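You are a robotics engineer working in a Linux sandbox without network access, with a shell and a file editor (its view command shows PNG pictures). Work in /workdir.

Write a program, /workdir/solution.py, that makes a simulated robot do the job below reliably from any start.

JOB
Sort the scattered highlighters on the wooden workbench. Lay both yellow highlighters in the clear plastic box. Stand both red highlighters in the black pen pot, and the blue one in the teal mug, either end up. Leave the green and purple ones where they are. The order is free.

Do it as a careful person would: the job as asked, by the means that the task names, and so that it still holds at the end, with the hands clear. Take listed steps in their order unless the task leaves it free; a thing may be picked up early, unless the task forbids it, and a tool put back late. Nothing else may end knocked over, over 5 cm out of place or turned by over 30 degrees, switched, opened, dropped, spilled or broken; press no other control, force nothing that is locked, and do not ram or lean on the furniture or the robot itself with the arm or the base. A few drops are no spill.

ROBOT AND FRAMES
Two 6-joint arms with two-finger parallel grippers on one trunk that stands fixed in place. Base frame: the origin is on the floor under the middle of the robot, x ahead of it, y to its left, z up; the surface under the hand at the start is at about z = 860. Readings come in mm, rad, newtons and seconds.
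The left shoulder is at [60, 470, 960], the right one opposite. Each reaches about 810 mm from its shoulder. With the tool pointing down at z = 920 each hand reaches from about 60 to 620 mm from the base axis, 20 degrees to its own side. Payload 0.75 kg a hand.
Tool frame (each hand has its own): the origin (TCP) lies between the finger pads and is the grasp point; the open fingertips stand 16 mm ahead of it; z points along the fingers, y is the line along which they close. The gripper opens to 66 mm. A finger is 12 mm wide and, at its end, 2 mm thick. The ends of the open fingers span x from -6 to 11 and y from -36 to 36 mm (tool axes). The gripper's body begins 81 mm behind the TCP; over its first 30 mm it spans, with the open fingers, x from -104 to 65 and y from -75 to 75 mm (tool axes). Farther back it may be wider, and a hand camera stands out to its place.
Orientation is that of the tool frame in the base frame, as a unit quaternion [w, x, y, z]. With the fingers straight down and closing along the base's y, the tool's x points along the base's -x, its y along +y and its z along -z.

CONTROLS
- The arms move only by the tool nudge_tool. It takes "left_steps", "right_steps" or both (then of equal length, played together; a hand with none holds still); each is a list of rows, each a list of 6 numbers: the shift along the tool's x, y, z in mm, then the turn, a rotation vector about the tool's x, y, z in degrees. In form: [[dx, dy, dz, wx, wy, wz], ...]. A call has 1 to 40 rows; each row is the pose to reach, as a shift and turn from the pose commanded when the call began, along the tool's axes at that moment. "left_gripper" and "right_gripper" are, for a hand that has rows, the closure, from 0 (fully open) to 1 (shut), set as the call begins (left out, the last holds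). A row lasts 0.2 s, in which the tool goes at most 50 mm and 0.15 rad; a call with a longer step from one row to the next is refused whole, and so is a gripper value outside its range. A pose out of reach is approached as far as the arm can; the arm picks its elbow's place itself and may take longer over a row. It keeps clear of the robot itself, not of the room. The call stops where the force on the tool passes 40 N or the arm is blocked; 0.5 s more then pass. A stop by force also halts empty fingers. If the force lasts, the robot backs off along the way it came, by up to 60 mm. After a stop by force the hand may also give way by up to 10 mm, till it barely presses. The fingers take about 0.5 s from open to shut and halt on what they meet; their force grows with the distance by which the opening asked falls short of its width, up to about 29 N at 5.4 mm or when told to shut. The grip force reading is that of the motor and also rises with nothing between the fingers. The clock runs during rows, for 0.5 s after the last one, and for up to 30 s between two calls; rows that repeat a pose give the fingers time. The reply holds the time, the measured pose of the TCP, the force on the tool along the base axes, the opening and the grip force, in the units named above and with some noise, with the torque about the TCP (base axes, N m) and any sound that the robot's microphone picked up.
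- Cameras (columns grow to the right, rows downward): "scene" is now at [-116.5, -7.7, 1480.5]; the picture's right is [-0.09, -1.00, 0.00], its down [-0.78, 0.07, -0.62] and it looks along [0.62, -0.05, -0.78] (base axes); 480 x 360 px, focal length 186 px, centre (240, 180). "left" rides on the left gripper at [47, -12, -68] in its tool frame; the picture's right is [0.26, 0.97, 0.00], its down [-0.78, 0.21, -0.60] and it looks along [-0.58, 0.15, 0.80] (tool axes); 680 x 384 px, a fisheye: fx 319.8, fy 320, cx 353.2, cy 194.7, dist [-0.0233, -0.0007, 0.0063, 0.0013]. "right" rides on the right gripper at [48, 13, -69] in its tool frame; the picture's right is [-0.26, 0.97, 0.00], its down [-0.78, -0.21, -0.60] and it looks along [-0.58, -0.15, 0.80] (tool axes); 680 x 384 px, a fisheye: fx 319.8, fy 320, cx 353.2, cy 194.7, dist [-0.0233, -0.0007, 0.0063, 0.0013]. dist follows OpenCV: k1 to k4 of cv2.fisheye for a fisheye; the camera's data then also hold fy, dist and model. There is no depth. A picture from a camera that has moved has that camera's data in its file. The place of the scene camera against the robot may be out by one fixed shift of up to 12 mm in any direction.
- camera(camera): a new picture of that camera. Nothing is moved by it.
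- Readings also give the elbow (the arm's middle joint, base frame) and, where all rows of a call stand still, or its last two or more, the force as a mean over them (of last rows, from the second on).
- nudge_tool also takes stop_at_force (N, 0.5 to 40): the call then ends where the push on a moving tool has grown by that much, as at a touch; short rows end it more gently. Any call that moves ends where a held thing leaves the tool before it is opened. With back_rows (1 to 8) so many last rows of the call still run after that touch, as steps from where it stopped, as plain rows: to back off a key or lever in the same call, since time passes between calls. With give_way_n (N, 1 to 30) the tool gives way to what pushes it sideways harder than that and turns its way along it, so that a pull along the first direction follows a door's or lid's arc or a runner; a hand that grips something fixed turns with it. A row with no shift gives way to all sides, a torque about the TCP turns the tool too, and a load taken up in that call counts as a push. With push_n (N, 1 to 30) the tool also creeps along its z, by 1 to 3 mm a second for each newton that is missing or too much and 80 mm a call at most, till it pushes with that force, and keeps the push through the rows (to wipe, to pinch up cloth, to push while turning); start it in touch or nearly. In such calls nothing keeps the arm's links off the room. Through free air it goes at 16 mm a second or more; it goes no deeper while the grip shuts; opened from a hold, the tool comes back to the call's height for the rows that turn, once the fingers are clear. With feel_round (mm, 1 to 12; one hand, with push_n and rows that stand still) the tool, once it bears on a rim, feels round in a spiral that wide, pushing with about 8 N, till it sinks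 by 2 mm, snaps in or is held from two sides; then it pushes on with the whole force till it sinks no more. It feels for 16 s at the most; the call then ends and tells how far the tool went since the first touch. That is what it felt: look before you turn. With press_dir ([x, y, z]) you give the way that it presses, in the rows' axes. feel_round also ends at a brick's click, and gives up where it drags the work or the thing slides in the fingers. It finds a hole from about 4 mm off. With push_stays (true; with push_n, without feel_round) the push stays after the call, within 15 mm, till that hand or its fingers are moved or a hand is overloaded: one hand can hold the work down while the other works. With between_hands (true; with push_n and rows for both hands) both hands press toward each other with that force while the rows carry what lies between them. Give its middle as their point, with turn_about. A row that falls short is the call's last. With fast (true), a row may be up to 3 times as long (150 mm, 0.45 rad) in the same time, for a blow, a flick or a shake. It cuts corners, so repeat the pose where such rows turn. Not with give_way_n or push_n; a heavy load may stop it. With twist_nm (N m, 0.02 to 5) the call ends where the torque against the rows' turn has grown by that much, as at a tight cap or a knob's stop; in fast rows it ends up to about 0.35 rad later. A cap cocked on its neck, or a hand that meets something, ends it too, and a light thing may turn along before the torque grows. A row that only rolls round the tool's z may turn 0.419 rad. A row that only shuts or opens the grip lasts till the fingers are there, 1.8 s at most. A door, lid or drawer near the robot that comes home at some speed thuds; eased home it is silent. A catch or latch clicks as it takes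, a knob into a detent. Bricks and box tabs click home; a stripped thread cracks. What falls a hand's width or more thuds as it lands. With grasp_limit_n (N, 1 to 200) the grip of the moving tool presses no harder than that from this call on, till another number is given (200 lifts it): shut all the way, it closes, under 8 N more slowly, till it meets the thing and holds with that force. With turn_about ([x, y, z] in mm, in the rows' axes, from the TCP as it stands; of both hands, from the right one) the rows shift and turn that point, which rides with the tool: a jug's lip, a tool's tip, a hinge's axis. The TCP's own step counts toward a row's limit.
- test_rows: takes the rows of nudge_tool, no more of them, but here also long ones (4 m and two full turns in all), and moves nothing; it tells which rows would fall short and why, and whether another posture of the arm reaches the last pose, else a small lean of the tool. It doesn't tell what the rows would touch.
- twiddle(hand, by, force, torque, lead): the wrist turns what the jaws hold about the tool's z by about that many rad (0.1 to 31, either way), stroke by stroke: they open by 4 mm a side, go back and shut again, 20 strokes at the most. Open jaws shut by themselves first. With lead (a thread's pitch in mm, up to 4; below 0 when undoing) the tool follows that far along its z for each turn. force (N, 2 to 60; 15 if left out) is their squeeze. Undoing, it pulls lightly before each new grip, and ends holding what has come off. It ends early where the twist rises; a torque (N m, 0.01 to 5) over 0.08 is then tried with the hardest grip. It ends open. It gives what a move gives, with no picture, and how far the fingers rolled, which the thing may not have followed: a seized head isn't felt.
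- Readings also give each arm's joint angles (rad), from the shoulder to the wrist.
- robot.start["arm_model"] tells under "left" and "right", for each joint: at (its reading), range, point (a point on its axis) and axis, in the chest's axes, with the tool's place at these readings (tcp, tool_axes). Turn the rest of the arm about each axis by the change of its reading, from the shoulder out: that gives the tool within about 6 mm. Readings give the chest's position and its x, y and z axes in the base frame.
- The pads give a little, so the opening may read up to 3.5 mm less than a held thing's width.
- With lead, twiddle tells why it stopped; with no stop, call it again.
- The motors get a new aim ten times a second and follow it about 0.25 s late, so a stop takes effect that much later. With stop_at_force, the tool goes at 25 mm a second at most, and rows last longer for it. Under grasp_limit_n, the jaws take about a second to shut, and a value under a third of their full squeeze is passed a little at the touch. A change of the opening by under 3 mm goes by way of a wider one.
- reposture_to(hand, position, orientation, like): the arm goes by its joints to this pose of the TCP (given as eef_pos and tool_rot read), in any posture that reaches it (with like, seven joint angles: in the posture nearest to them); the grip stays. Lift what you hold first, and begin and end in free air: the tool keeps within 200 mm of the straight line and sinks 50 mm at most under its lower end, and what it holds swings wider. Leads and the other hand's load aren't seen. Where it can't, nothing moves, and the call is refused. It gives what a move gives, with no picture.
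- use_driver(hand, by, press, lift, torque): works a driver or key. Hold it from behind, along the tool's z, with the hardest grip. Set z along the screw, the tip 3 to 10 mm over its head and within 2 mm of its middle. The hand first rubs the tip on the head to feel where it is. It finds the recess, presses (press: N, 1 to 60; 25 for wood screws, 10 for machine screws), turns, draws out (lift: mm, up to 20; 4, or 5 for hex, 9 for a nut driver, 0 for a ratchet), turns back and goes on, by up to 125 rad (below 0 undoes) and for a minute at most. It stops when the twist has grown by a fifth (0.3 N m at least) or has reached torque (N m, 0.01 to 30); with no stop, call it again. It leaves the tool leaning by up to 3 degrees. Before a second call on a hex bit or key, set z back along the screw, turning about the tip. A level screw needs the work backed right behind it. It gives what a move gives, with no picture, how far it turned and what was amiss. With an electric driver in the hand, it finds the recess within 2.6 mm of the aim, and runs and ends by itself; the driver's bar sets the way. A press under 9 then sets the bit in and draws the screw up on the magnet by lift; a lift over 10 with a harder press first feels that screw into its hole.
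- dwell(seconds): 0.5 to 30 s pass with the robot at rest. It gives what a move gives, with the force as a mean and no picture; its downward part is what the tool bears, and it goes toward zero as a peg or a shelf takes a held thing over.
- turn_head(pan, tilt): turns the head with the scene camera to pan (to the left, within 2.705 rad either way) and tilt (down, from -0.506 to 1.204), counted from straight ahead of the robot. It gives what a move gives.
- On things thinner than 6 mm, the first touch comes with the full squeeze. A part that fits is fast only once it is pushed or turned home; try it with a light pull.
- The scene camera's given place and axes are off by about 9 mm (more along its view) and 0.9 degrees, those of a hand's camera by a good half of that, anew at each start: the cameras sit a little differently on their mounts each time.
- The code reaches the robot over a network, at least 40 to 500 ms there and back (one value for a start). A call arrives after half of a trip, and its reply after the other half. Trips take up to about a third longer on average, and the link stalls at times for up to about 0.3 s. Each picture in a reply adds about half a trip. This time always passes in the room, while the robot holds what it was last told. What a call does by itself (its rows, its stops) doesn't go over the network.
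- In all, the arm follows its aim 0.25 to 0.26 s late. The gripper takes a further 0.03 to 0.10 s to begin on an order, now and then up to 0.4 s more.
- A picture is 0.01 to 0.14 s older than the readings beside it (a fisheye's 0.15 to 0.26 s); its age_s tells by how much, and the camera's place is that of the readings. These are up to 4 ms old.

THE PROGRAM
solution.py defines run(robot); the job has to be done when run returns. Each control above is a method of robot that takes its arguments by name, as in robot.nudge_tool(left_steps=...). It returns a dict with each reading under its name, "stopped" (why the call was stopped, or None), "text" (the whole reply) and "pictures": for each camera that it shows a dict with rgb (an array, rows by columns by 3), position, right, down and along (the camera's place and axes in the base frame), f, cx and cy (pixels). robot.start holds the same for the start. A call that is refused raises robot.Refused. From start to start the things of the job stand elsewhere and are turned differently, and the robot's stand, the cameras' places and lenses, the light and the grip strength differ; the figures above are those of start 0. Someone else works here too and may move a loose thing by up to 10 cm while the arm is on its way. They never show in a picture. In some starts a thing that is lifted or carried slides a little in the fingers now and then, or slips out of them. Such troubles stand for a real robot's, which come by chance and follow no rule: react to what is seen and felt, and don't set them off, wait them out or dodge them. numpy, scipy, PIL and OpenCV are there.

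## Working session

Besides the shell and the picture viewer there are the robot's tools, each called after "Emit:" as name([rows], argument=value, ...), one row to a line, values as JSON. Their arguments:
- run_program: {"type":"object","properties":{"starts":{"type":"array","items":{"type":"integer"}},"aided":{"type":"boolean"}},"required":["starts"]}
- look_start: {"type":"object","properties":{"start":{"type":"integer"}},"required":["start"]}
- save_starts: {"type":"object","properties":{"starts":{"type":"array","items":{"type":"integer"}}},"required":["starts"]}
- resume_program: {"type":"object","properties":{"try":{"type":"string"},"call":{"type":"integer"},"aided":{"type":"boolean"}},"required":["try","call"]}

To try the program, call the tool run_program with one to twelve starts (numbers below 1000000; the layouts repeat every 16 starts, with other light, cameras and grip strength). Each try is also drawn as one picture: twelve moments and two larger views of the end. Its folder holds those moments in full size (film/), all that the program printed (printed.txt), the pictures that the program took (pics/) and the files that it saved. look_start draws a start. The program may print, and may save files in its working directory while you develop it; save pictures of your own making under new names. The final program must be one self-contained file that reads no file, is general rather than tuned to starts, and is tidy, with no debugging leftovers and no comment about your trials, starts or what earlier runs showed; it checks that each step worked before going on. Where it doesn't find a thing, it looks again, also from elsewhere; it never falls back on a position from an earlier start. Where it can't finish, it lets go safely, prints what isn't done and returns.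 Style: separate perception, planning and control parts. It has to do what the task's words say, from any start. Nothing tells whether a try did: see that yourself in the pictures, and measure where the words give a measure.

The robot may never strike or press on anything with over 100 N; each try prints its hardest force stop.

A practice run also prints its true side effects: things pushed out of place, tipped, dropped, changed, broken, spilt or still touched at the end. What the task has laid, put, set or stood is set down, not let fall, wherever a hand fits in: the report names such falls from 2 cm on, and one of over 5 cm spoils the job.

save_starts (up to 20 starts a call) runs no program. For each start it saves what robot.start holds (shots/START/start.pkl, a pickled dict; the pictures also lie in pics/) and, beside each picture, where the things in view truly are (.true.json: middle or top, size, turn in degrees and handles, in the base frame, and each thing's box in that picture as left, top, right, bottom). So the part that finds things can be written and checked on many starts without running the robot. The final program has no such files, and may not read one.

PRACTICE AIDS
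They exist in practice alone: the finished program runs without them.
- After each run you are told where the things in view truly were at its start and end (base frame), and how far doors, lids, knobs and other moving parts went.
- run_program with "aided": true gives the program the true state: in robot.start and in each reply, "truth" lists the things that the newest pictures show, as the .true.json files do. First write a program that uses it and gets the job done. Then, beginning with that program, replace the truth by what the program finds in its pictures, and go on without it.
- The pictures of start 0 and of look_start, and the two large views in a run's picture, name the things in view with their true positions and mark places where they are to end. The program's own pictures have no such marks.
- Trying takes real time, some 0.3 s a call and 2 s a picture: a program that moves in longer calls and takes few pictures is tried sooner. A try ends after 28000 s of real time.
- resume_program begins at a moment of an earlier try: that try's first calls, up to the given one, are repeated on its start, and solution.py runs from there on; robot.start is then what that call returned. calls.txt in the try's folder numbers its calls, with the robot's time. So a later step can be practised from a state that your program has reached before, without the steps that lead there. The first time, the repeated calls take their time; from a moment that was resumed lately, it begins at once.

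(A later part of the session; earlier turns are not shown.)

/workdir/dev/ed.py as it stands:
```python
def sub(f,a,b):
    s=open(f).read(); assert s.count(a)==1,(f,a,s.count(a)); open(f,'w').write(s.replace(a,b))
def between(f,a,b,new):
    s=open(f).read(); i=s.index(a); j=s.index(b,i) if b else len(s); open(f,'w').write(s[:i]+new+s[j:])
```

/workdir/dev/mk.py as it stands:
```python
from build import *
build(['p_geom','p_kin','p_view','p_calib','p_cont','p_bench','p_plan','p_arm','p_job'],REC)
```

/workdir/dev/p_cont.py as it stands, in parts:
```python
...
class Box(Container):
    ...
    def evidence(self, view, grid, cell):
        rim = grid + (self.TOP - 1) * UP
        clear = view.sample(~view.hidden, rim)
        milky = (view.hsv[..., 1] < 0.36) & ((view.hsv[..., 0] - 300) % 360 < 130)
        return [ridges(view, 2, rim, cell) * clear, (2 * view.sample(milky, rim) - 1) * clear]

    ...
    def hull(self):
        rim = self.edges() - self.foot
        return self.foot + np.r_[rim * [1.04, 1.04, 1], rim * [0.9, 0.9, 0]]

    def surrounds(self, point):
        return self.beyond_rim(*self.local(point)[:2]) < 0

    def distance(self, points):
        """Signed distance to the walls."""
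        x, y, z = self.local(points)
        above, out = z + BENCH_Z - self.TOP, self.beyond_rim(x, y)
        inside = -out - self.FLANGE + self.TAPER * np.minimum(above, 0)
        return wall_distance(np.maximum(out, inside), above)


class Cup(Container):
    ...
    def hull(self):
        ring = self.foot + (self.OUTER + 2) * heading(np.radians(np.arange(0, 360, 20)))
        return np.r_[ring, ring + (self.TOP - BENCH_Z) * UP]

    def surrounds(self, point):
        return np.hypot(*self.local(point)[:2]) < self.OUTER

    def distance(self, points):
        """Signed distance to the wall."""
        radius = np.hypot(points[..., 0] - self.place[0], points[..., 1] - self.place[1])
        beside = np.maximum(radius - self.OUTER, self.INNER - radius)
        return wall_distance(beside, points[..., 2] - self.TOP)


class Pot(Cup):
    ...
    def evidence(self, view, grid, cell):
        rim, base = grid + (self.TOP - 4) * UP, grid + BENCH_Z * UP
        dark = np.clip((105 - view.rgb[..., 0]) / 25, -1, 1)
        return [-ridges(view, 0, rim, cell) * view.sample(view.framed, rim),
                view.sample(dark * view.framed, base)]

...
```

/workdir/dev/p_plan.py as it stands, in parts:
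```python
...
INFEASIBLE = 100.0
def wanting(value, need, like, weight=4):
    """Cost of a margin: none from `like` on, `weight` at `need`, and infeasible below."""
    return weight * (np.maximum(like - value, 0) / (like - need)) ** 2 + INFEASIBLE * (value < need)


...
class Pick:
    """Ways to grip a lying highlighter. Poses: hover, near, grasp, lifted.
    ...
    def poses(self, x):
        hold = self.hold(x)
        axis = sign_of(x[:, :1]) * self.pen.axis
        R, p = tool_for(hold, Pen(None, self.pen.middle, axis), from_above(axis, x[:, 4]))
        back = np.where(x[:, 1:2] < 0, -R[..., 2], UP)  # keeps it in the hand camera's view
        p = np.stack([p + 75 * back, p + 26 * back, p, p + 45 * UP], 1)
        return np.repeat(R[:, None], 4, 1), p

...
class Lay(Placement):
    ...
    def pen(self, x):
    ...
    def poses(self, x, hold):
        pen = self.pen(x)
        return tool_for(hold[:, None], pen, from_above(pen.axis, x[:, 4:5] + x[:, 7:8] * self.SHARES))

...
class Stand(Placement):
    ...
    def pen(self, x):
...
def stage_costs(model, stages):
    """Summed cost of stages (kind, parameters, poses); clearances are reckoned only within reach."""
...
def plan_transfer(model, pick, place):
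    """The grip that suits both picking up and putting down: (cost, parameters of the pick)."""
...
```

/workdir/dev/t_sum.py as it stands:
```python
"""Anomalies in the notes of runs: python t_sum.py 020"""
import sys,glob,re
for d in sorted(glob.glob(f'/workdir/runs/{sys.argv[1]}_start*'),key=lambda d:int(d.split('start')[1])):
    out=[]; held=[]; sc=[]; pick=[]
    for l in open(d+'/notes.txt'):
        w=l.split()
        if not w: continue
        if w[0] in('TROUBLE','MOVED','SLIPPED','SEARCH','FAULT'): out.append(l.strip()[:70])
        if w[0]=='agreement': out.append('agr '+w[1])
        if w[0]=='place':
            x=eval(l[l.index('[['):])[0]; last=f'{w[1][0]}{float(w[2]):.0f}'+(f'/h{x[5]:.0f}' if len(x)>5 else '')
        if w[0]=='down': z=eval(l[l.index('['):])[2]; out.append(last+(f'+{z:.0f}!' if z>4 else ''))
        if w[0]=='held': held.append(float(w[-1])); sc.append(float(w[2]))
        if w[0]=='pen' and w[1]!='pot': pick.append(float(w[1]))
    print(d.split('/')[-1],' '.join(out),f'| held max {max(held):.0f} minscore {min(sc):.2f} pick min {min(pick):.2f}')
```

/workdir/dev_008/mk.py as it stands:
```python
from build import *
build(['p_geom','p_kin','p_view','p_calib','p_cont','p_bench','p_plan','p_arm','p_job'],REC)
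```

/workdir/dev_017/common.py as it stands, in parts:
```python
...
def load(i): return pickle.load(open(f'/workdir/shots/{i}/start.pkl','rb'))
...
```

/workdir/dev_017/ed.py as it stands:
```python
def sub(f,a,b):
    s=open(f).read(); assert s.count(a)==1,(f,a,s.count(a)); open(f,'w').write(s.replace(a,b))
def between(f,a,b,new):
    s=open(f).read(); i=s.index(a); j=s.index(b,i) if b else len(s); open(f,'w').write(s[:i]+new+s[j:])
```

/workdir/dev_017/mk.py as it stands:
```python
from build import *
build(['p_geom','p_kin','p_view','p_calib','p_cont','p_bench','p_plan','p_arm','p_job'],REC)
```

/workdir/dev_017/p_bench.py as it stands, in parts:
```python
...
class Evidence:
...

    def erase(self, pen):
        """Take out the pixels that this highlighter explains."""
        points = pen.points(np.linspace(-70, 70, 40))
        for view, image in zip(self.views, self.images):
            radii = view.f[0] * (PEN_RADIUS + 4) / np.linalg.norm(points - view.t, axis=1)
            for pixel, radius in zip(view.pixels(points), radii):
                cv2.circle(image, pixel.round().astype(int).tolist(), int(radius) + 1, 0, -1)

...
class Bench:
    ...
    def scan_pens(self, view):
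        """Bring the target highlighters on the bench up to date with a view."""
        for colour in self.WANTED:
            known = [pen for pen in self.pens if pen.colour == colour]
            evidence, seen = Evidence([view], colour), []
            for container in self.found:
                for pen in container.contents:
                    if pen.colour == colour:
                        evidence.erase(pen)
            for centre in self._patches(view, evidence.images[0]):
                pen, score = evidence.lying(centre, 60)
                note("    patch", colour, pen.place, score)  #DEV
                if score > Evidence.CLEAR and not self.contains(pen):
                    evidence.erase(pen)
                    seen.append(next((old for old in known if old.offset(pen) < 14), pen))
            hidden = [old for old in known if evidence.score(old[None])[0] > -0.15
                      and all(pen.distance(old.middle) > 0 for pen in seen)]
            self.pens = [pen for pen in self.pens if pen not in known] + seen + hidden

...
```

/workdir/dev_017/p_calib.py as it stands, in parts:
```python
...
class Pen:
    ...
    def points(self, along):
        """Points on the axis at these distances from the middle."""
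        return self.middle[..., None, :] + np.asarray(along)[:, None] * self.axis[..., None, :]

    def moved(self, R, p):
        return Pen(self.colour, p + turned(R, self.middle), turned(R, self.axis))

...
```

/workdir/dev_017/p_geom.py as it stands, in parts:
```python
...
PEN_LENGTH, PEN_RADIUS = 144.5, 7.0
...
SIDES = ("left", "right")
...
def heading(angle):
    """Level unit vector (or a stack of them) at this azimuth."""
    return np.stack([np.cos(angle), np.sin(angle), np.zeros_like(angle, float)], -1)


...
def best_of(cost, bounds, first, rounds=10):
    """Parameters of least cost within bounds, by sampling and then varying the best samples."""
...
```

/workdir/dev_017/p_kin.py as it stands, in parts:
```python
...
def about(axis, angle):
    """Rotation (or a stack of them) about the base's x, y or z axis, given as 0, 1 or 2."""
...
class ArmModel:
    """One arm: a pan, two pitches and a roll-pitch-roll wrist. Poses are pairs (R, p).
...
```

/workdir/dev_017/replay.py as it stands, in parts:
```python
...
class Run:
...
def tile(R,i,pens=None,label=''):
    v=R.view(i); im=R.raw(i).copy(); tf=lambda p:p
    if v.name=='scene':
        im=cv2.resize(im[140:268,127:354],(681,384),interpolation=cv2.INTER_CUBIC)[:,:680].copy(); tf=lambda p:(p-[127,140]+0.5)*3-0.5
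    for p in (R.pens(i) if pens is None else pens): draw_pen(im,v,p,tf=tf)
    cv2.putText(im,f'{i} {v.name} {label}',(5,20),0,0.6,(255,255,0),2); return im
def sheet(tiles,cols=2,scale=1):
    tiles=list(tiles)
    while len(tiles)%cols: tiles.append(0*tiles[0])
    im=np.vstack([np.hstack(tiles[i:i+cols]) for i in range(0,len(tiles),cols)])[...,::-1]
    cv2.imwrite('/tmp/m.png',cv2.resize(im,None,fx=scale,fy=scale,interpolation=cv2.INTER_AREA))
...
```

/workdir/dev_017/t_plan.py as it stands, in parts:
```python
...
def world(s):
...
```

```bash
cd /workdir/dev; python t_sum.py 020; grep -E "plan|place|contents|TROUBLE" ../runs/020_start28/notes.txt | cut -c1-170; grep -E -B6 "contents plastic" ../runs/020_start25/notes.txt | tail -8 | cut -c1-200
```

```text
020_start23 agr 0.69 L6/h2 L4/h1 S2/h3 S1/h3 S1/h4 | held max 6 minscore 0.19 pick min 0.50
020_start24 agr 0.78 L13/h6 L7/h5 S2/h3 S0/h3 S2/h7 | held max 8 minscore 0.42 pick min 0.54
020_start25 agr 0.84 L4/h1 L4/h2 S2/h3 S1/h3 S0/h3 | held max 9 minscore 0.26 pick min 0.50
020_start26 agr 0.82 L6/h2 L6/h2+11! S2/h3 S1/h3 S0/h3 | held max 9 minscore 0.25 pick min 0.50
020_start27 agr 0.81 L5/h4 L5/h3 S2/h3 S0/h3 S0/h3 | held max 6 minscore 0.38 pick min 0.61
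020_start28 agr 0.62 L3/h1 L6/h2 S2/h3 S0/h3 S0/h3+4! TROUBLE neither hand can get at the red highlighter [66.0, 65.6] TROUBLE neither hand can get at the red highlighter [66.0, 65.6] TROUBLE neither hand can get at the red highlighter [66.0, 65.6] TROUBLE neither hand can get at the red highlighter [66.0, 65.6] TROUBLE neither hand can get at the red highlighter [66.0, 65.6] | held max 8 minscore 0.41 pick min 0.48
020_start29 agr 0.67 L10/h2 L10/h4+5! MOVED plastic box [562.0, 7.0, 2.97] S2/h3 S0/h3 S0/h3 | held max 7 minscore 0.46 pick min 0.50
020_start30 agr 0.67 L3/h1 L9/h3 S2/h4 S1/h3 S0/h3 | held max 7 minscore 0.45 pick min 0.50
020_start31 agr 0.68 L3/h1 L5/h2 S2/h3 S1/h3 S0/h3 | held max 7 minscore 0.56 pick min 0.61
020_start32 agr 0.83 L23/h6 L15/h7 S2/h3 S0/h3 S0/h3 | held max 6 minscore 0.48 pick min 0.50
contents plastic box [('purple', [567.0, -40.0, 874.0], [-0.98, 0.21, 0.0])]
plan yellow [384.34, -60.26, 1.64] right 3.48 [[0.27, 0.97, 0.46, 9.26, -0.01]]
place Lay 3.41 [[0.45, 0.0, -23.72, -0.15, -0.0, 1.49, 0.3, 0.39]]
contents plastic box [('purple', [568.0, -39.0, 874.0], [-0.98, 0.2, 0.0]), ('yellow', [568.0, -77.0, 874.0], [-0.99, 0.14, 0.0])]
plan yellow [311.81, -70.36, 1.68] right 4.94 [[0.92, 0.88, 0.3, 14.02, 0.01]]
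place Lay 5.73 [[0.27, 0.77, -1.66, -0.17, 0.18, 2.42, 0.3, 0.32]]
contents plastic box [('purple', [570.0, -26.0, 874.0], [-0.97, 0.23, 0.0]), ('yellow', [565.0, -94.0, 874.0], [-1.0, 0.06, 0.0]), ('yellow', [567.0, -55.0, 874.0], [-0.9
plan red [434.29, 120.38, 1.63] left 1.78 [[-0.58, 0.24, 0.21, 46.32, -0.0]]
place Stand 1.8 [[-1.23, 9.79, 0.02, 0.11, -0.0, 3.39]]
contents pen pot [('red', [602.0, 59.0, 935.0], [0.09, -0.18, 0.98])]
plan red [354.34, 130.47, -1.64] left 0.23 [[0.12, 0.17, 0.27, 46.69, -0.0]]
place Stand 0.15 [[-1.46, -11.08, -4.73, 0.01, 0.0, 3.0]]
contents pen pot [('red', [601.0, 59.0, 935.0], [0.1, -0.17, 0.98]), ('red', [593.0, 89.0, 935.0], [-0.06, 0.13, 0.99])]
plan blue [431.68, -221.79, -1.73] right 0.14 [[0.11, 0.92, 0.13, 46.09, 0.0]]
place Stand 0.14 [[0.82, -7.41, 3.24, -0.0, -0.0, 3.0]]
contents mug [('blue', [528.0, -267.0, 939.0], [-0.09, 0.08, 0.99])]
plan red [657.53, 110.09, 0.18] left 122.52 [[0.19, -0.09, 0.72, 56.0, -0.08]]
plan red [657.53, 110.09, 0.18] left 119.52 [[0.98, -0.69, 0.69, 20.32, -0.13]]
TROUBLE neither hand can get at the red highlighter [66.0, 65.6]
contents pen pot [('red', [600.0, 62.0, 933.0], [0.12, -0.26, 0.96]), ('red', [600.0, 88.0, 934.0], [-0.15, 0.18, 0.97])]
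plan red [657.53, 110.09, 0.18] left 120.63 [[0.73, -0.85, 0.72, 55.99, 0.07]]
plan red [657.53, 110.09, 0.18] left 119.0 [[0.66, -0.13, 0.72, 56.0, 0.07]]
TROUBLE neither hand can get at the red highlighter [66.0, 65.6]
contents pen pot [('red', [603.0, 58.0, 935.0], [0.08, -0.14, 0.99]), ('red', [593.0, 92.0, 936.0], [-0.05, 0.0, 1.0])]
plan red [657.53, 110.09, 0.18] left 121.18 [[0.47, -0.68, 0.72, 56.0, -0.05]]
plan red [657.53, 110.09, 0.18] left 119.61 [[0.82, -0.39, 0.69, 20.22, -0.14]]
TROUBLE neither hand can get at the red highlighter [66.0, 65.6]
contents pen pot [('red', [588.0, 90.0, 936.0], [-0.0, 0.01, 1.0]), ('red', [603.0, 58.0, 936.0], [0.06, -0.13, 0.99])]
plan red [657.53, 110.09, 0.18] left 120.58 [[0.47, -0.39, 0.72, 56.0, -0.04]]
plan red [657.53, 110.09, 0.18] left 119.61 [[0.69, -0.63, 0.69, 20.2, -0.14]]
TROUBLE neither hand can get at the red highlighter [66.0, 65.6]
contents pen pot [('red', [599.0, 62.0, 933.0], [0.17, -0.25, 0.95]), ('red', [590.0, 92.0, 936.0], [-0.02, 0.01, 1.0])]
plan red [657.53, 110.09, 0.18] left 121.98 [[0.73, -0.55, 0.72, 55.99, -0.05]]
plan red [657.53, 110.09, 0.18] left 119.54 [[0.88, -0.12, 0.72, 56.0, -0.05]]
TROUBLE neither hand can get at the red highlighter [66.0, 65.6]
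contents pen pot [('red', [602.0, 58.0, 935.0], [0.07, -0.16, 0.98]), ('red', [586.0, 90.0, 936.0], [-0.05, 0.13, 0.99])]
--
    plastic box False 0.68 0.68 3.5 0.7
    pen pot False 0.74 0.74 1.0 0.74
    mug False 0.61 0.61 0.0 0.6
    in plastic box purple 1.0
    in plastic box yellow 1.0
    in plastic box yellow 1.0
contents plastic box [('purple', [556.0, -83.0, 874.0], [0.17, 0.99, 0.0]), ('yellow', [534.0, -83.0, 874.0], [0.2, 0.98, 0.0]), ('yellow', [582.0, -85.0, 874.0], [0.11, 0.99, 0.0])]
```

```bash
cd /workdir/dev; grep -n -B7 "patch red \[657" ../runs/020_start28/notes.txt | head -12 | cut -c1-120; grep -n "patch" ../runs/020_start*/notes.txt | awk '{print $NF}' | sort -n | awk '{printf "%s ",$1}' | fold -w 200 | head -3; python - <<'E'
from replay import *
R=Run('020_start28'); L=open('/workdir/runs/020_start28/notes.txt').read().split('\n')
n=[i for i,l in enumerate(L) if 'patch red [657' in l][0]
i=[int(l.split()[1]) for l in L[:n] if l.startswith('  pic')][-1]; print(i)
R2=Run('020_start25'); L=open('/workdir/runs/020_start25/notes.txt').read().split('\n')
n=[k for k,l in enumerate(L) if l.startswith('contents plastic')][-1]
j=[int(l.split()[1]) for l in L[:n] if l.startswith('  pic') and 'scene' not in l][-1]
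sheet([tile(R,i,[]),tile(R,i),tile(R2,j,[]),tile(R2,max(R2.looks),[])],2,0.9)
E
```

```text
307-    mug False 0.4 0.4 3.5 0.55
308-    in mug blue 1.0
309-contents mug [('blue', [528.0, -267.0, 939.0], [-0.09, 0.08, 0.99])]
310-  pic 228 scene
311-    plastic box False 0.74 0.74 0.0 0.75
312-    pen pot False 0.55 0.55 0.0 0.69
313-    mug False 0.42 0.42 6.67 0.55
314:    patch red [657.53, 110.09, 0.18] 0.5
0.36 0.41 0.5 0.54 0.6 0.8 0.8 0.8 0.81 0.81 0.81 0.81 0.84 0.84 0.85 0.85 0.85 0.85 0.85 0.86 0.86 0.86 0.86 0.86 0.86 0.86 0.86 0.86 0.86 0.86 0.87 0.88 0.88 0.88 0.88 0.88 0.89 0.89 0.89 0.9 0.9 0.
91 0.91 0.91 0.91 0.93 0.93 0.93 0.93 0.94 0.94 0.94 0.94 0.94 0.94 0.95 0.95 0.96 0.99 0.99 1.0 1.0 1.0 1.0 1.0 1.0 1.0 1.0 1.0 1.0 1.0 1.0 1.0 1.0 1.0 1.0 1.0 1.0 1.0 1.0 1.0 1.0 1.0 1.0 1.0 1.0 1.0
 1.0 1.0 1.0 1.0 1.0 1.0 1.0 1.0 1.0 1.0 1.0 1.0 1.0 1.0 1.0 1.0 1.0 1.0 1.0 1.0 1.0 1.0 1.0 1.0 1.0 1.0 1.0 1.0 1.0 1.0 1.0 1.0 1.0 1.0 1.0 1.0 1.0 1.0 1.0 1.0 1.0 1.0 1.0 1.0 1.0 1.0 1.0 1.0 1.0 1.0
228
```

View /tmp/m.png

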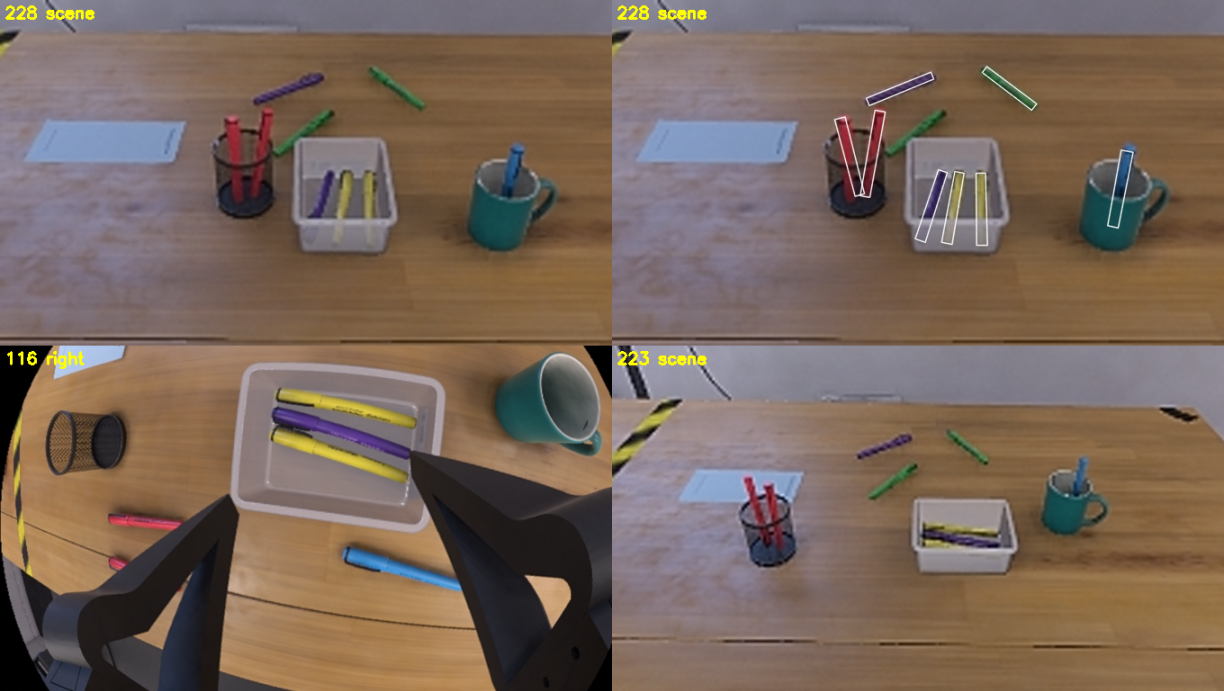

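```bash
cd /workdir/dev; python - <<'E'
from ed import *
sub('p_bench.py','''    def erase(self, pen):
''','''    def erase(self, pen, margin=4):
''')
sub('p_bench.py','(PEN_RADIUS + 4) / np','(PEN_RADIUS + margin) / np')
sub('p_bench.py','''                    if pen.colour == colour:
                        evidence.erase(pen)
            for centre''','''                    if pen.colour == colour:
                        evidence.erase(pen, margin=14)
            for centre''')
E
head -c 900 t_mv.py; cat > t_mc.py <<'E'
"""Feasibility after a random move of a pen (P) or container (C)."""
from t_plan import *
mode=sys.argv[1]; rng=np.random.default_rng(int(sys.argv[2])); bad=0; N=int(sys.argv[3])
def gap(a,things):
    pts=a.points(np.linspace(-72,72,15)) if isinstance(a,Pen) else a.hull()
    return min(t.distance(pts).min() if isinstance(t,Pen) or isinstance(a,Pen) else np.linalg.norm(pts[:,None,:2]-t.hull()[None,:,:2],axis=-1).min() for t in things if t is not a)-7*isinstance(a,Pen)
for n in range(N):
    s=int(rng.integers(16)); st=C.load(s); M={k:ArmModel(st,k) for k in SIDES}
    while True:
        Ks,pens=world(s); d=rng.uniform(50,100)*heading(rng.uniform(0,7)); pen=pens[rng.integers(5)]; K=Ks[['yellow','red','blue'].index(pen.colour)]
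        if mode=='P': pen.middle=pen.middle+d; pen.axis=about(2,rng.uniform(-.4,.4))@pen.axis; a=pen
        else:
            K.place=K.place+np.r_[d[:2],0]; K.contents=[p.moved(np.eye(3),d) for p in K.contents]; a=K
        if gap(a,Ks+pens)>10 and not any(k.surrounds(p) for k in Ks for p in [q.middle for q in pens]+[j.foot for j in Ks if j is not k]): break
    ob=Ks+pens+sum((k.contents for k in Ks),[]); pick=Pick(pen,ob)
    if mode=='P':
        c=min(best_of(lambda x:stage_costs(M[k],[(pick,x,pick.poses(x))]),pick.BOUNDS,4000,10)[1] for k in SIDES)
    else:
        place=(Lay if pen.colour=='yellow' else Stand)(K,pick.obstacles,False)
        c=min(plan_transfer(M[k],pick,place)[0] for k in SIDES)
    bad+=c>=INFEASIBLE
    if c>=INFEASIBLE or (mode=='C' and c>25): print(s,pen.colour,'%.0f'%c,(a.place).round(1),'gap %.0f'%gap(a,Ks+pens),flush=True)
print(mode,'infeasible',bad,'of',N)
E
(timeout 560 python t_mc.py P 0 200 > /tmp/a.txt & timeout 560 python t_mc.py C 0 45 > /tmp/b.txt; wait); cat /tmp/a.txt /tmp/b.txt
```

```text
import re,glob,sys,numpy as np,common as C
from logs import tpens
for f in sorted(glob.glob(f'/workdir/runs/{sys.argv[1]}*/notes.txt')):
    s=int(f.split('start')[1].split('/')[0]); T=tpens(C.truth(s%16)); out=[]
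    for l in open(f):
        if l.startswith('plan'):
            c=l.split()[1]; p=np.array(eval(re.search(r'\[.*?\]',l).group()))
            out.append((c[0],round(min(np.linalg.norm(p[:2]-q[:2]) for k,q in T if k==c))))
    print(f.split('/')[3],out,[l.strip()[:60] for l in open(f) if re.search('MOVED|TROUBLE|SLIP|SEARCH',l)])
P infeasible 0 of 200
1 yellow 28 [628.2   3.6   0. ] gap 22
5 yellow 37 [656.5 -12.3   3.2] gap 116
11 yellow 25 [618.3  55.    3.2] gap 15
C infeasible 0 of 45
```

```bash
cd /workdir/dev; python t_mv.py 020 | cut -c1-110; python mk.py
```

```text
020_start23 [('y', 6), ('y', 5), ('r', 4), ('r', 3), ('b', 7)] []
020_start24 [('y', 5), ('y', 4), ('r', 4), ('r', 4), ('b', 6)] []
020_start25 [('y', 3), ('y', 3), ('r', 4), ('r', 3), ('b', 5)] []
020_start26 [('y', 6), ('y', 6), ('r', 8), ('r', 8), ('b', 7)] []
020_start27 [('y', 3), ('y', 3), ('r', 5), ('r', 5), ('b', 5)] []
020_start28 [('y', 9), ('y', 10), ('r', 10), ('r', 10), ('b', 11), ('r', 233), ('r', 233), ('r', 233), ('r', 2
020_start29 [('y', 4), ('y', 3), ('r', 5), ('r', 4), ('b', 4)] ['MOVED plastic box [562.0, 7.0, 2.97]']
020_start30 [('y', 4), ('y', 4), ('r', 4), ('r', 4), ('b', 6)] []
020_start31 [('y', 4), ('y', 3), ('r', 5), ('r', 5), ('b', 3)] []
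020_start32 [('y', 7), ('y', 7), ('r', 8), ('r', 8), ('b', 9)] []
```

Emit:
run_program(starts=[1003,2004,3005,4006,5015,6018,7027,8036,9045,10056,11072,12078])

```text
start 1003: the program ran to its end; ended at 503 s after 230 calls; force stops 0; side effects: none; picture: runs/021_start1003/film.png
truly, at the start (base frame, mm): highlighter middle [376.0, -16.0, 867.0], turned 5.0 degrees; plastic box middle [532.0, 12.0, 893.0], turned 96.0 degrees; highlighter middle [303.0, -26.0, 867.0], turned 5.0 degrees; highlighter middle [344.0, 174.0, 867.0], turned -5.0 degrees; pen pot middle [557.0, 172.0, 909.0], turned -143.0 degrees; highlighter middle [425.0, 164.0, 867.0], turned 5.0 degrees; highlighter middle [420.0, -176.0, 867.0], turned -10.0 degrees; mug middle [725.0, -169.0, 907.0], turned 6.0 degrees; highlighter cap middle [296.0, 29.0, 870.0], turned 5.0 degrees; highlighter cap middle [373.0, 40.0, 870.0], turned 5.0 degrees; highlighter cap middle [347.0, 230.0, 870.0], turned -5.0 degrees; highlighter cap middle [427.0, -121.0, 870.0], turned -10.0 degrees; highlighter cap middle [423.0, 220.0, 870.0], turned 5.0 degrees; highlighter middle [538.0, 26.0, 871.0], turned 83.0 degrees
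truly, at the end (base frame, mm): highlighter middle [543.0, -27.0, 871.0], turned 91.0 degrees; plastic box middle [532.0, 16.0, 893.0], turned 95.0 degrees; highlighter middle [540.0, 7.0, 871.0], turned 84.0 degrees; highlighter middle [563.0, 171.0, 928.0], turned 139.0 degrees; pen pot middle [557.0, 172.0, 909.0], turned -143.0 degrees; highlighter middle [551.0, 151.0, 928.0], turned -147.0 degrees; highlighter middle [703.0, -175.0, 947.0], turned -160.0 degrees; mug middle [725.0, -169.0, 907.0], turned 6.0 degrees; highlighter cap middle [565.0, 172.0, 984.0], turned 139.0 degrees; highlighter cap middle [549.0, 142.0, 983.0], turned -147.0 degrees
Done: all five highlighters have been seen in their containers.

start 2004: the program ran to its end; ended at 467 s after 229 calls; force stops 0; side effects: none; picture: runs/021_start2004/film.png
truly, at the start (base frame, mm): highlighter middle [376.0, -66.0, 867.0], turned 5.0 degrees; plastic box middle [553.0, -45.0, 893.0], turned -91.0 degrees; highlighter middle [303.0, -76.0, 867.0], turned 5.0 degrees; highlighter middle [344.0, 124.0, 867.0], turned -5.0 degrees; pen pot middle [530.0, 226.0, 909.0], turned -109.0 degrees; highlighter middle [425.0, 114.0, 867.0], turned 5.0 degrees; highlighter middle [420.0, -226.0, 867.0], turned -10.0 degrees; mug middle [574.0, -370.0, 907.0], turned -164.0 degrees; highlighter cap middle [296.0, -21.0, 870.0], turned 5.0 degrees; highlighter cap middle [347.0, 180.0, 870.0], turned -5.0 degrees; highlighter cap middle [427.0, -171.0, 870.0], turned -10.0 degrees; highlighter cap middle [373.0, -10.0, 870.0], turned 5.0 degrees; highlighter cap middle [423.0, 170.0, 870.0], turned 5.0 degrees; highlighter middle [545.0, -59.0, 871.0], turned -103.0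 degrees; highlighter cap middle [600.0, -68.0, 874.0], turned -103.0 degrees
truly, at the end (base frame, mm): highlighter middle [546.0, -4.0, 871.0], turned -90.0 degrees; plastic box middle [552.0, -50.0, 893.0], turned -89.0 degrees; highlighter middle [543.0, -38.0, 871.0], turned -93.0 degrees; highlighter middle [537.0, 243.0, 928.0], turned 134.0 degrees; pen pot middle [530.0, 226.0, 909.0], turned -109.0 degrees; highlighter middle [539.0, 201.0, 943.0], turned -16.0 degrees; highlighter middle [589.0, -377.0, 931.0], turned -59.0 degrees; mug middle [574.0, -370.0, 907.0], turned -164.0 degrees; highlighter cap middle [539.0, 244.0, 984.0], turned 134.0 degrees; highlighter cap middle [587.0, -378.0, 987.0], turned -59.0 degrees; highlighter cap middle [535.0, 215.0, 889.0], turned -16.0 degrees
Done: all five highlighters have been seen in their containers.

start 3005: the program ran to its end; ended at 508 s after 231 calls; force stops 0; side effects: none; picture: runs/021_start3005/film.png
truly, at the start (base frame, mm): highlighter middle [376.0, -16.0, 867.0], turned 5.0 degrees; plastic box middle [562.0, -11.0, 893.0], turned -97.0 degrees; highlighter middle [303.0, -26.0, 867.0], turned 5.0 degrees; highlighter middle [344.0, 174.0, 867.0], turned -5.0 degrees; pen pot middle [664.0, 178.0, 909.0], turned -83.0 degrees; highlighter middle [425.0, 164.0, 867.0], turned 5.0 degrees; highlighter middle [420.0, -176.0, 867.0], turned -10.0 degrees; mug middle [665.0, -257.0, 907.0], turned 74.0 degrees; highlighter cap middle [296.0, 29.0, 870.0], turned 5.0 degrees; highlighter cap middle [373.0, 40.0, 870.0], turned 5.0 degrees; highlighter cap middle [347.0, 230.0, 870.0], turned -5.0 degrees; highlighter cap middle [427.0, -121.0, 870.0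], turned -10.0 degrees; highlighter cap middle [423.0, 220.0, 870.0], turned 5.0 degrees; highlighter middle [553.0, -24.0, 871.0], turned -109.0 degrees; highlighter cap middle [606.0, -39.0, 874.0], turned -109.0 degrees
truly, at the end (base frame, mm): highlighter middle [569.0, 1.0, 871.0], turned 60.0 degrees; plastic box middle [564.0, 1.0, 893.0], turned -99.0 degrees; highlighter middle [567.0, -20.0, 871.0], turned -17.0 degrees; highlighter middle [668.0, 188.0, 928.0], turned 162.0 degrees; pen pot middle [664.0, 178.0, 909.0], turned -83.0 degrees; highlighter middle [673.0, 157.0, 928.0], turned -103.0 degrees; highlighter middle [660.0, -286.0, 947.0], turned -171.0 degrees; mug middle [665.0, -257.0, 907.0], turned 74.0 degrees
Done: all five highlighters have been seen in their containers.

start 4006: the program ran to its end; ended at 467 s after 238 calls; force stops 0; side effects: none; picture: runs/021_start4006/film.png
truly, at the start (base frame, mm): highlighter middle [376.0, -66.0, 867.0], turned 5.0 degrees; plastic box middle [525.0, -40.0, 893.0], turned -86.0 degrees; highlighter middle [303.0, -76.0, 867.0], turned 5.0 degrees; highlighter middle [344.0, 124.0, 867.0], turned -5.0 degrees; pen pot middle [542.0, 139.0, 909.0], turned 5.0 degrees; highlighter middle [425.0, 114.0, 867.0], turned 5.0 degrees; highlighter middle [420.0, -226.0, 867.0], turned -10.0 degrees; mug middle [536.0, -285.0, 907.0], turned 136.0 degrees; highlighter cap middle [347.0, 180.0, 870.0], turned -5.0 degrees; highlighter cap middle [296.0, -21.0, 870.0], turned 5.0 degrees; highlighter cap middle [373.0, -10.0, 870.0], turned 5.0 degrees; highlighter cap middle [423.0, 170.0, 870.0], turned 5.0 degrees; highlighter cap middle [427.0, -171.0,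 870.0], turned -10.0 degrees; highlighter middle [518.0, -54.0, 871.0], turned -99.0 degrees; highlighter cap middle [574.0, -60.0, 874.0], turned -99.0 degrees
truly, at the end (base frame, mm): highlighter middle [517.0, -12.0, 871.0], turned 96.0 degrees; plastic box middle [526.0, -38.0, 893.0], turned -85.0 degrees; highlighter middle [518.0, -64.0, 871.0], turned -92.0 degrees; highlighter middle [526.0, 131.0, 928.0], turned 165.0 degrees; pen pot middle [542.0, 139.0, 909.0], turned 5.0 degrees; highlighter middle [560.0, 151.0, 928.0], turned -20.0 degrees; highlighter middle [546.0, -298.0, 931.0], turned -86.0 degrees; mug middle [536.0, -285.0, 907.0], turned 136.0 degrees; highlighter cap middle [544.0, -298.0, 987.0], turned -86.0 degrees; highlighter cap middle [527.0, 133.0, 984.0], turned 165.0 degrees; highlighter cap middle [569.0, 157.0, 983.0], turned -20.0 degrees
Hitch: the blue highlighter has slid in the fingers
Done: all five highlighters have been seen in their containers.

start 5015: the program ran to its end; ended at 473 s after 223 calls; force stops 0; side effects: none; picture: runs/021_start5015/film.png
truly, at the start (base frame, mm): highlighter middle [376.0, -16.0, 867.0], turned 5.0 degrees; plastic box middle [523.0, -7.0, 893.0], turned -1.0 degrees; highlighter middle [303.0, -26.0, 867.0], turned 5.0 degrees; highlighter middle [344.0, 174.0, 867.0], turned -5.0 degrees; pen pot middle [525.0, 162.0, 909.0], turned 2.0 degrees; highlighter middle [425.0, 164.0, 867.0], turned 5.0 degrees; highlighter middle [420.0, -176.0, 867.0], turned -10.0 degrees; mug middle [542.0, -222.0, 907.0], turned 133.0 degrees; highlighter cap middle [296.0, 29.0, 870.0], turned 5.0 degrees; highlighter cap middle [373.0, 40.0, 870.0],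 turned 5.0 degrees; highlighter cap middle [347.0, 230.0, 870.0], turned -5.0 degrees; highlighter cap middle [427.0, -121.0, 870.0], turned -10.0 degrees; highlighter cap middle [423.0, 220.0, 870.0], turned 5.0 degrees; highlighter middle [536.0, -15.0, 871.0], turned -13.0 degrees; highlighter cap middle [547.0, 40.0, 874.0], turned -13.0 degrees
truly, at the end (base frame, mm): highlighter middle [513.0, -12.0, 871.0], turned 73.0 degrees; plastic box middle [523.0, -7.0, 893.0], turned -1.0 degrees; highlighter middle [558.0, -15.0, 871.0], turned -9.0 degrees; highlighter middle [527.0, 179.0, 928.0], turned 127.0 degrees; pen pot middle [525.0, 162.0, 909.0], turned 2.0 degrees; highlighter middle [526.0, 139.0, 928.0], turned -136.0 degrees; highlighter middle [555.0, -249.0, 931.0], turned -44.0 degrees; mug middle [542.0, -222.0, 907.0], turned 133.0 degrees; highlighter cap middle [553.0, -250.0, 987.0], turned -44.0 degrees; highlighter cap middle [529.0, 180.0, 984.0], turned 127.0 degrees; highlighter cap middle [527.0, 130.0, 983.0], turned -136.0 degrees
Done: all five highlighters have been seen in their containers.

start 6018: the program ran to its end; ended at 480 s after 227 calls; force stops 0; side effects: none; picture: runs/021_start6018/film.png
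truly, at the start (base frame, mm): highlighter middle [376.0, -66.0, 867.0], turned 5.0 degrees; plastic box middle [556.0, -87.0, 893.0], turned -84.0 degrees; highlighter middle [303.0, -76.0, 867.0], turned 5.0 degrees; highlighter middle [344.0, 124.0, 867.0], turned -5.0 degrees; pen pot middle [523.0, 161.0, 909.0], turned -55.0 degrees; highlighter middle [425.0, 114.0, 867.0], turned 5.0 degrees; highlighter middle [420.0, -226.0, 867.0], turned -10.0 degrees; mug middle [690.0, -227.0, 907.0], turned -170.0 degrees; highlighter cap middle [296.0, -21.0, 870.0], turned 5.0 degrees; highlighter cap middle [427.0, -171.0, 870.0], turned -10.0 degrees; highlighter cap middle [347.0, 180.0, 870.0], turned -5.0 degrees; highlighter cap middle [373.0, -10.0, 870.0], turned 5.0 degrees; highlighter cap middle [423.0, 170.0, 870.0], turned 5.0 degrees; highlighter middle [550.0, -101.0, 871.0], turned -97.0 degrees; highlighter cap middle [605.0, -105.0, 874.0], turned -97.0 degrees
truly, at the end (base frame, mm): highlighter middle [545.0, -47.0, 871.0], turned -85.0 degrees; plastic box middle [555.0, -92.0, 893.0], turned -84.0 degrees; highlighter middle [547.0, -70.0, 871.0], turned 87.0 degrees; highlighter middle [518.0, 172.0, 944.0], turned 78.0 degrees; pen pot middle [523.0, 161.0, 909.0], turned -55.0 degrees; highlighter middle [527.0, 148.0, 944.0], turned -19.0 degrees; highlighter middle [712.0, -234.0, 947.0], turned -145.0 degrees; mug middle [690.0, -227.0, 907.0], turned -170.0 degrees; highlighter cap middle [516.0, 173.0, 888.0], turned 78.0 degrees; highlighter cap middle [528.0, 150.0, 888.0], turned -19.0 degrees
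Done: all five highlighters have been seen in their containers.

start 7027: the program ran to its end; ended at 473 s after 236 calls; force stops 2, the hardest at 40 N; side effects: none; picture: runs/021_start7027/film.png
truly, at the start (base frame, mm): highlighter middle [376.0, -16.0, 867.0], turned 5.0 degrees; plastic box middle [557.0, 29.0, 893.0], turned -102.0 degrees; highlighter middle [303.0, -26.0, 867.0], turned 5.0 degrees; highlighter middle [344.0, 174.0, 867.0], turned -5.0 degrees; pen pot middle [603.0, 179.0, 909.0], turned 152.0 degrees; highlighter middle [425.0, 164.0, 867.0], turned 5.0 degrees; highlighter middle [420.0, -176.0, 867.0], turned -10.0 degrees; mug middle [626.0, -169.0, 907.0], turned 65.0 degrees; highlighter cap middle [296.0, 29.0, 870.0], turned 5.0 degrees; highlighter cap middle [347.0, 230.0, 870.0], turned -5.0 degrees; highlighter cap middle [373.0, 40.0, 870.0], turned 5.0 degrees; highlighter cap middle [427.0, -121.0, 870.0], turned -10.0 degrees; highlighter cap middle [423.0, 220.0, 870.0], turned 5.0 degrees; highlighter middle [547.0, 17.0, 871.0], turned -115.0 degrees; highlighter cap middle [598.0, -3.0, 874.0], turned -115.0 degrees
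truly, at the end (base frame, mm): highlighter middle [568.0, 51.0, 871.0], turned -120.0 degrees; plastic box middle [554.0, 30.0, 893.0], turned -103.0 degrees; highlighter middle [558.0, 26.0, 871.0], turned 65.0 degrees; highlighter middle [606.0, 196.0, 944.0], turned 77.0 degrees; pen pot middle [603.0, 179.0, 909.0], turned 152.0 degrees; highlighter middle [610.0, 159.0, 928.0], turned -115.0 degrees; highlighter middle [620.0, -198.0, 947.0], turned -135.0 degrees; mug middle [626.0, -169.0, 907.0], turned 65.0 degrees
Hitch: the left arm stopped: stopped in row 4 (left hand): the force on the tool passed its limit at 40 N (the readings are from after the stop); the commanded pose is now the measured one
Hitch: the left arm stopped: stopped in row 3 (left hand): the force on the tool passed its limit at 40 N (the readings are from after the stop); the commanded pose is now the measured one
Done: all five highlighters have been seen in their containers.

start 8036: the program ran to its end; ended at 533 s after 226 calls; force stops 0; side effects: none; picture: runs/021_start8036/film.png
truly, at the start (base frame, mm): highlighter middle [376.0, -66.0, 867.0], turned 5.0 degrees; plastic box middle [553.0, -45.0, 893.0], turned -91.0 degrees; highlighter middle [303.0, -76.0, 867.0], turned 5.0 degrees; highlighter middle [344.0, 124.0, 867.0], turned -5.0 degrees; pen pot middle [530.0, 226.0, 909.0], turned -109.0 degrees; highlighter middle [425.0, 114.0, 867.0], turned 5.0 degrees; highlighter middle [420.0, -226.0, 867.0], turned -10.0 degrees; mug middle [574.0, -370.0, 907.0], turned -164.0 degrees; highlighter cap middle [296.0, -21.0, 870.0], turned 5.0 degrees; highlighter cap middle [373.0, -10.0, 870.0], turned 5.0 degrees; highlighter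 cap middle [427.0, -171.0, 870.0], turned -10.0 degrees; highlighter cap middle [347.0, 180.0, 870.0], turned -5.0 degrees; highlighter cap middle [423.0, 170.0, 870.0], turned 5.0 degrees; highlighter middle [545.0, -58.0, 871.0], turned -103.0 degrees; highlighter cap middle [600.0, -68.0, 874.0], turned -103.0 degrees
truly, at the end (base frame, mm): highlighter middle [546.0, -4.0, 871.0], turned -88.0 degrees; plastic box middle [552.0, -47.0, 893.0], turned -90.0 degrees; highlighter middle [545.0, -28.0, 871.0], turned 90.0 degrees; pen pot middle [530.0, 226.0, 909.0], turned -109.0 degrees; highlighter middle [531.0, 202.0, 928.0], turned -139.0 degrees; highlighter middle [594.0, -376.0, 947.0], turned -157.0 degrees; mug middle [574.0, -370.0, 907.0], turned -164.0 degrees; highlighter cap middle [523.0, 235.0, 984.0], turned 170.0 degrees; highlighter cap middle [534.0, 194.0, 983.0], turned -139.0 degrees; highlighter cap middle [595.0, -378.0, 891.0], turned -157.0 degrees
Done: all five highlighters have been seen in their containers.

start 9045: the program ran to its end; ended at 508 s after 231 calls; force stops 0; side effects: none; picture: runs/021_start9045/film.png
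truly, at the start (base frame, mm): highlighter middle [376.0, -16.0, 867.0], turned 5.0 degrees; plastic box middle [558.0, -7.0, 893.0], turned 92.0 degrees; highlighter middle [303.0, -26.0, 867.0], turned 5.0 degrees; highlighter middle [344.0, 174.0, 867.0], turned -5.0 degrees; pen pot middle [609.0, 209.0, 909.0], turned -178.0 degrees; highlighter middle [425.0, 164.0, 867.0], turned 5.0 degrees; highlighter middle [420.0, -176.0, 867.0], turned -10.0 degrees; mug middle [635.0, -223.0, 907.0], turned 90.0 degrees; highlighter cap middle [347.0, 230.0, 870.0], turned -5.0 degrees; highlighter cap middle [423.0, 220.0, 870.0], turned 5.0 degrees; highlighter cap middle [296.0, 29.0, 870.0], turned 5.0 degrees; highlighter cap middle [373.0, 40.0, 870.0], turned 5.0 degrees; highlighter cap middle [427.0, -121.0, 870.0], turned -10.0 degrees; highlighter cap middle [510.0, 14.0, 874.0], turned 80.0 degrees; highlighter middle [565.0, 7.0, 871.0], turned 80.0 degrees
truly, at the end (base frame, mm): highlighter middle [564.0, -27.0, 871.0], turned 84.0 degrees; plastic box middle [558.0, 3.0, 893.0], turned 90.0 degrees; highlighter middle [566.0, 3.0, 871.0], turned 77.0 degrees; highlighter middle [599.0, 226.0, 944.0], turned 73.0 degrees; pen pot middle [609.0, 209.0, 909.0], turned -178.0 degrees; highlighter middle [617.0, 189.0, 928.0], turned -112.0 degrees; highlighter middle [639.0, -250.0, 947.0], turned -152.0 degrees; mug middle [635.0, -223.0, 907.0], turned 90.0 degrees
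Done: all five highlighters have been seen in their containers.

start 10056: the program ran to its end; ended at 494 s after 231 calls; force stops 0; side effects: none; picture: runs/021_start10056/film.png
truly, at the start (base frame, mm): highlighter middle [376.0, 84.0, 867.0], turned 5.0 degrees; plastic box middle [578.0, 40.0, 893.0], turned -172.0 degrees; highlighter middle [303.0, 74.0, 867.0], turned 5.0 degrees; highlighter middle [344.0, 274.0, 867.0], turned -5.0 degrees; pen pot middle [605.0, 308.0, 909.0], turned 132.0 degrees; highlighter middle [425.0, 264.0, 867.0], turned 5.0 degrees; highlighter middle [420.0, -76.0, 867.0], turned -10.0 degrees; mug middle [509.0, -174.0, 907.0], turned 73.0 degrees; highlighter cap middle [296.0, 129.0, 870.0], turned 5.0 degrees; highlighter cap middle [373.0, 140.0, 870.0], turned 5.0 degrees; highlighter cap middle [347.0, 330.0, 870.0], turned -5.0 degrees; highlighter cap middle [423.0, 320.0, 870.0], turned 5.0 degrees; highlighter cap middle [427.0, -21.0, 870.0], turned -10.0 degrees; highlighter middle [564.0, 46.0, 871.0], turned 175.0 degrees
truly, at the end (base frame, mm): highlighter middle [592.0, 46.0, 871.0], turned -10.0 degrees; plastic box middle [572.0, 39.0, 893.0], turned -173.0 degrees; highlighter middle [575.0, 48.0, 871.0], turned 169.0 degrees; highlighter middle [598.0, 321.0, 928.0], turned 171.0 degrees; pen pot middle [605.0, 308.0, 909.0], turned 132.0 degrees; highlighter middle [618.0, 289.0, 928.0], turned -99.0 degrees; highlighter middle [512.0, -209.0, 947.0], turned -115.0 degrees; mug middle [509.0, -174.0, 907.0], turned 73.0 degrees; highlighter cap middle [599.0, 323.0, 984.0], turned 171.0 degrees; highlighter cap middle [622.0, 281.0, 983.0], turned -99.0 degrees
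Done: all five highlighters have been seen in their containers.

start 11072: the program ran to its end; ended at 520 s after 230 calls; force stops 0; side effects: none; picture: runs/021_start11072/film.png
truly, at the start (base frame, mm): highlighter middle [426.0, -16.0, 867.0], turned 5.0 degrees; plastic box middle [588.0, -6.0, 893.0], turned -90.0 degrees; highlighter middle [353.0, -26.0, 867.0], turned 5.0 degrees; highlighter middle [394.0, 174.0, 867.0], turned -5.0 degrees; pen pot middle [579.0, 260.0, 909.0], turned 163.0 degrees; highlighter middle [475.0, 164.0, 867.0], turned 5.0 degrees; highlighter middle [470.0, -176.0, 867.0], turned -10.0 degrees; mug middle [575.0, -285.0, 907.0], turned 39.0 degrees; highlighter cap middle [346.0, 29.0, 870.0], turned 5.0 degrees; highlighter cap middle [397.0, 230.0, 870.0], turned -5.0 degrees; highlighter cap middle [423.0, 40.0, 870.0], turned 5.0 degrees; highlighter cap middle [477.0, -121.0, 870.0], turned -10.0 degrees; highlighter cap middle [473.0, 220.0, 870.0], turned 5.0 degrees; highlighter middle [581.0, -19.0, 871.0], turned -102.0 degrees
truly, at the end (base frame, mm): highlighter middle [583.0, 21.0, 871.0], turned 85.0 degrees; plastic box middle [588.0, -5.0, 893.0], turned -90.0 degrees; highlighter middle [580.0, 5.0, 871.0], turned -93.0 degrees; highlighter middle [585.0, 274.0, 944.0], turned 71.0 degrees; pen pot middle [579.0, 260.0, 909.0], turned 163.0 degrees; highlighter middle [590.0, 236.0, 943.0], turned -19.0 degrees; highlighter middle [560.0, -312.0, 947.0], turned -163.0 degrees; mug middle [575.0, -285.0, 907.0], turned 39.0 degrees
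Done: all five highlighters have been seen in their containers.

start 12078: the program ran to its end; ended at 504 s after 230 calls; force stops 0; side effects: none; picture: runs/021_start12078/film.png
truly, at the start (base frame, mm): highlighter middle [376.0, -66.0, 867.0], turned 5.0 degrees; plastic box middle [564.0, -79.0, 893.0], turned -92.0 degrees; highlighter middle [303.0, -76.0, 867.0], turned 5.0 degrees; highlighter middle [344.0, 124.0, 867.0], turned -5.0 degrees; pen pot middle [538.0, 192.0, 909.0], turned -180.0 degrees; highlighter middle [425.0, 114.0, 867.0], turned 5.0 degrees; highlighter middle [420.0, -226.0, 867.0], turned -10.0 degrees; mug middle [551.0, -316.0, 907.0], turned -83.0 degrees; highlighter cap middle [347.0, 180.0, 870.0], turned -5.0 degrees; highlighter cap middle [296.0, -21.0, 870.0], turned 5.0 degrees; highlighter cap middle [427.0, -171.0, 870.0], turned -10.0 degrees; highlighter cap middle [373.0, -10.0, 870.0], turned 5.0 degrees; highlighter cap middle [423.0, 170.0, 870.0], turned 5.0 degrees; highlighter middle [556.0, -92.0, 871.0], turned -104.0 degrees; highlighter cap middle [611.0, -103.0, 874.0], turned -104.0 degrees
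truly, at the end (base frame, mm): highlighter middle [559.0, -42.0, 871.0], turned 88.0 degrees; plastic box middle [565.0, -81.0, 893.0], turned -94.0 degrees; highlighter middle [560.0, -70.0, 871.0], turned -95.0 degrees; highlighter middle [544.0, 180.0, 928.0], turned -95.0 degrees; pen pot middle [538.0, 192.0, 909.0], turned -180.0 degrees; highlighter middle [554.0, 205.0, 928.0], turned -8.0 degrees; highlighter middle [543.0, -308.0, 947.0], turned -177.0 degrees; mug middle [551.0, -316.0, 907.0], turned -83.0 degrees; highlighter cap middle [543.0, -311.0, 891.0], turned -177.0 degrees; highlighter cap middle [542.0, 180.0, 984.0], turned -95.0 degrees; highlighter cap middle [564.0, 210.0, 982.0], turned -8.0 degrees
Done: all five highlighters have been seen in their containers.
```

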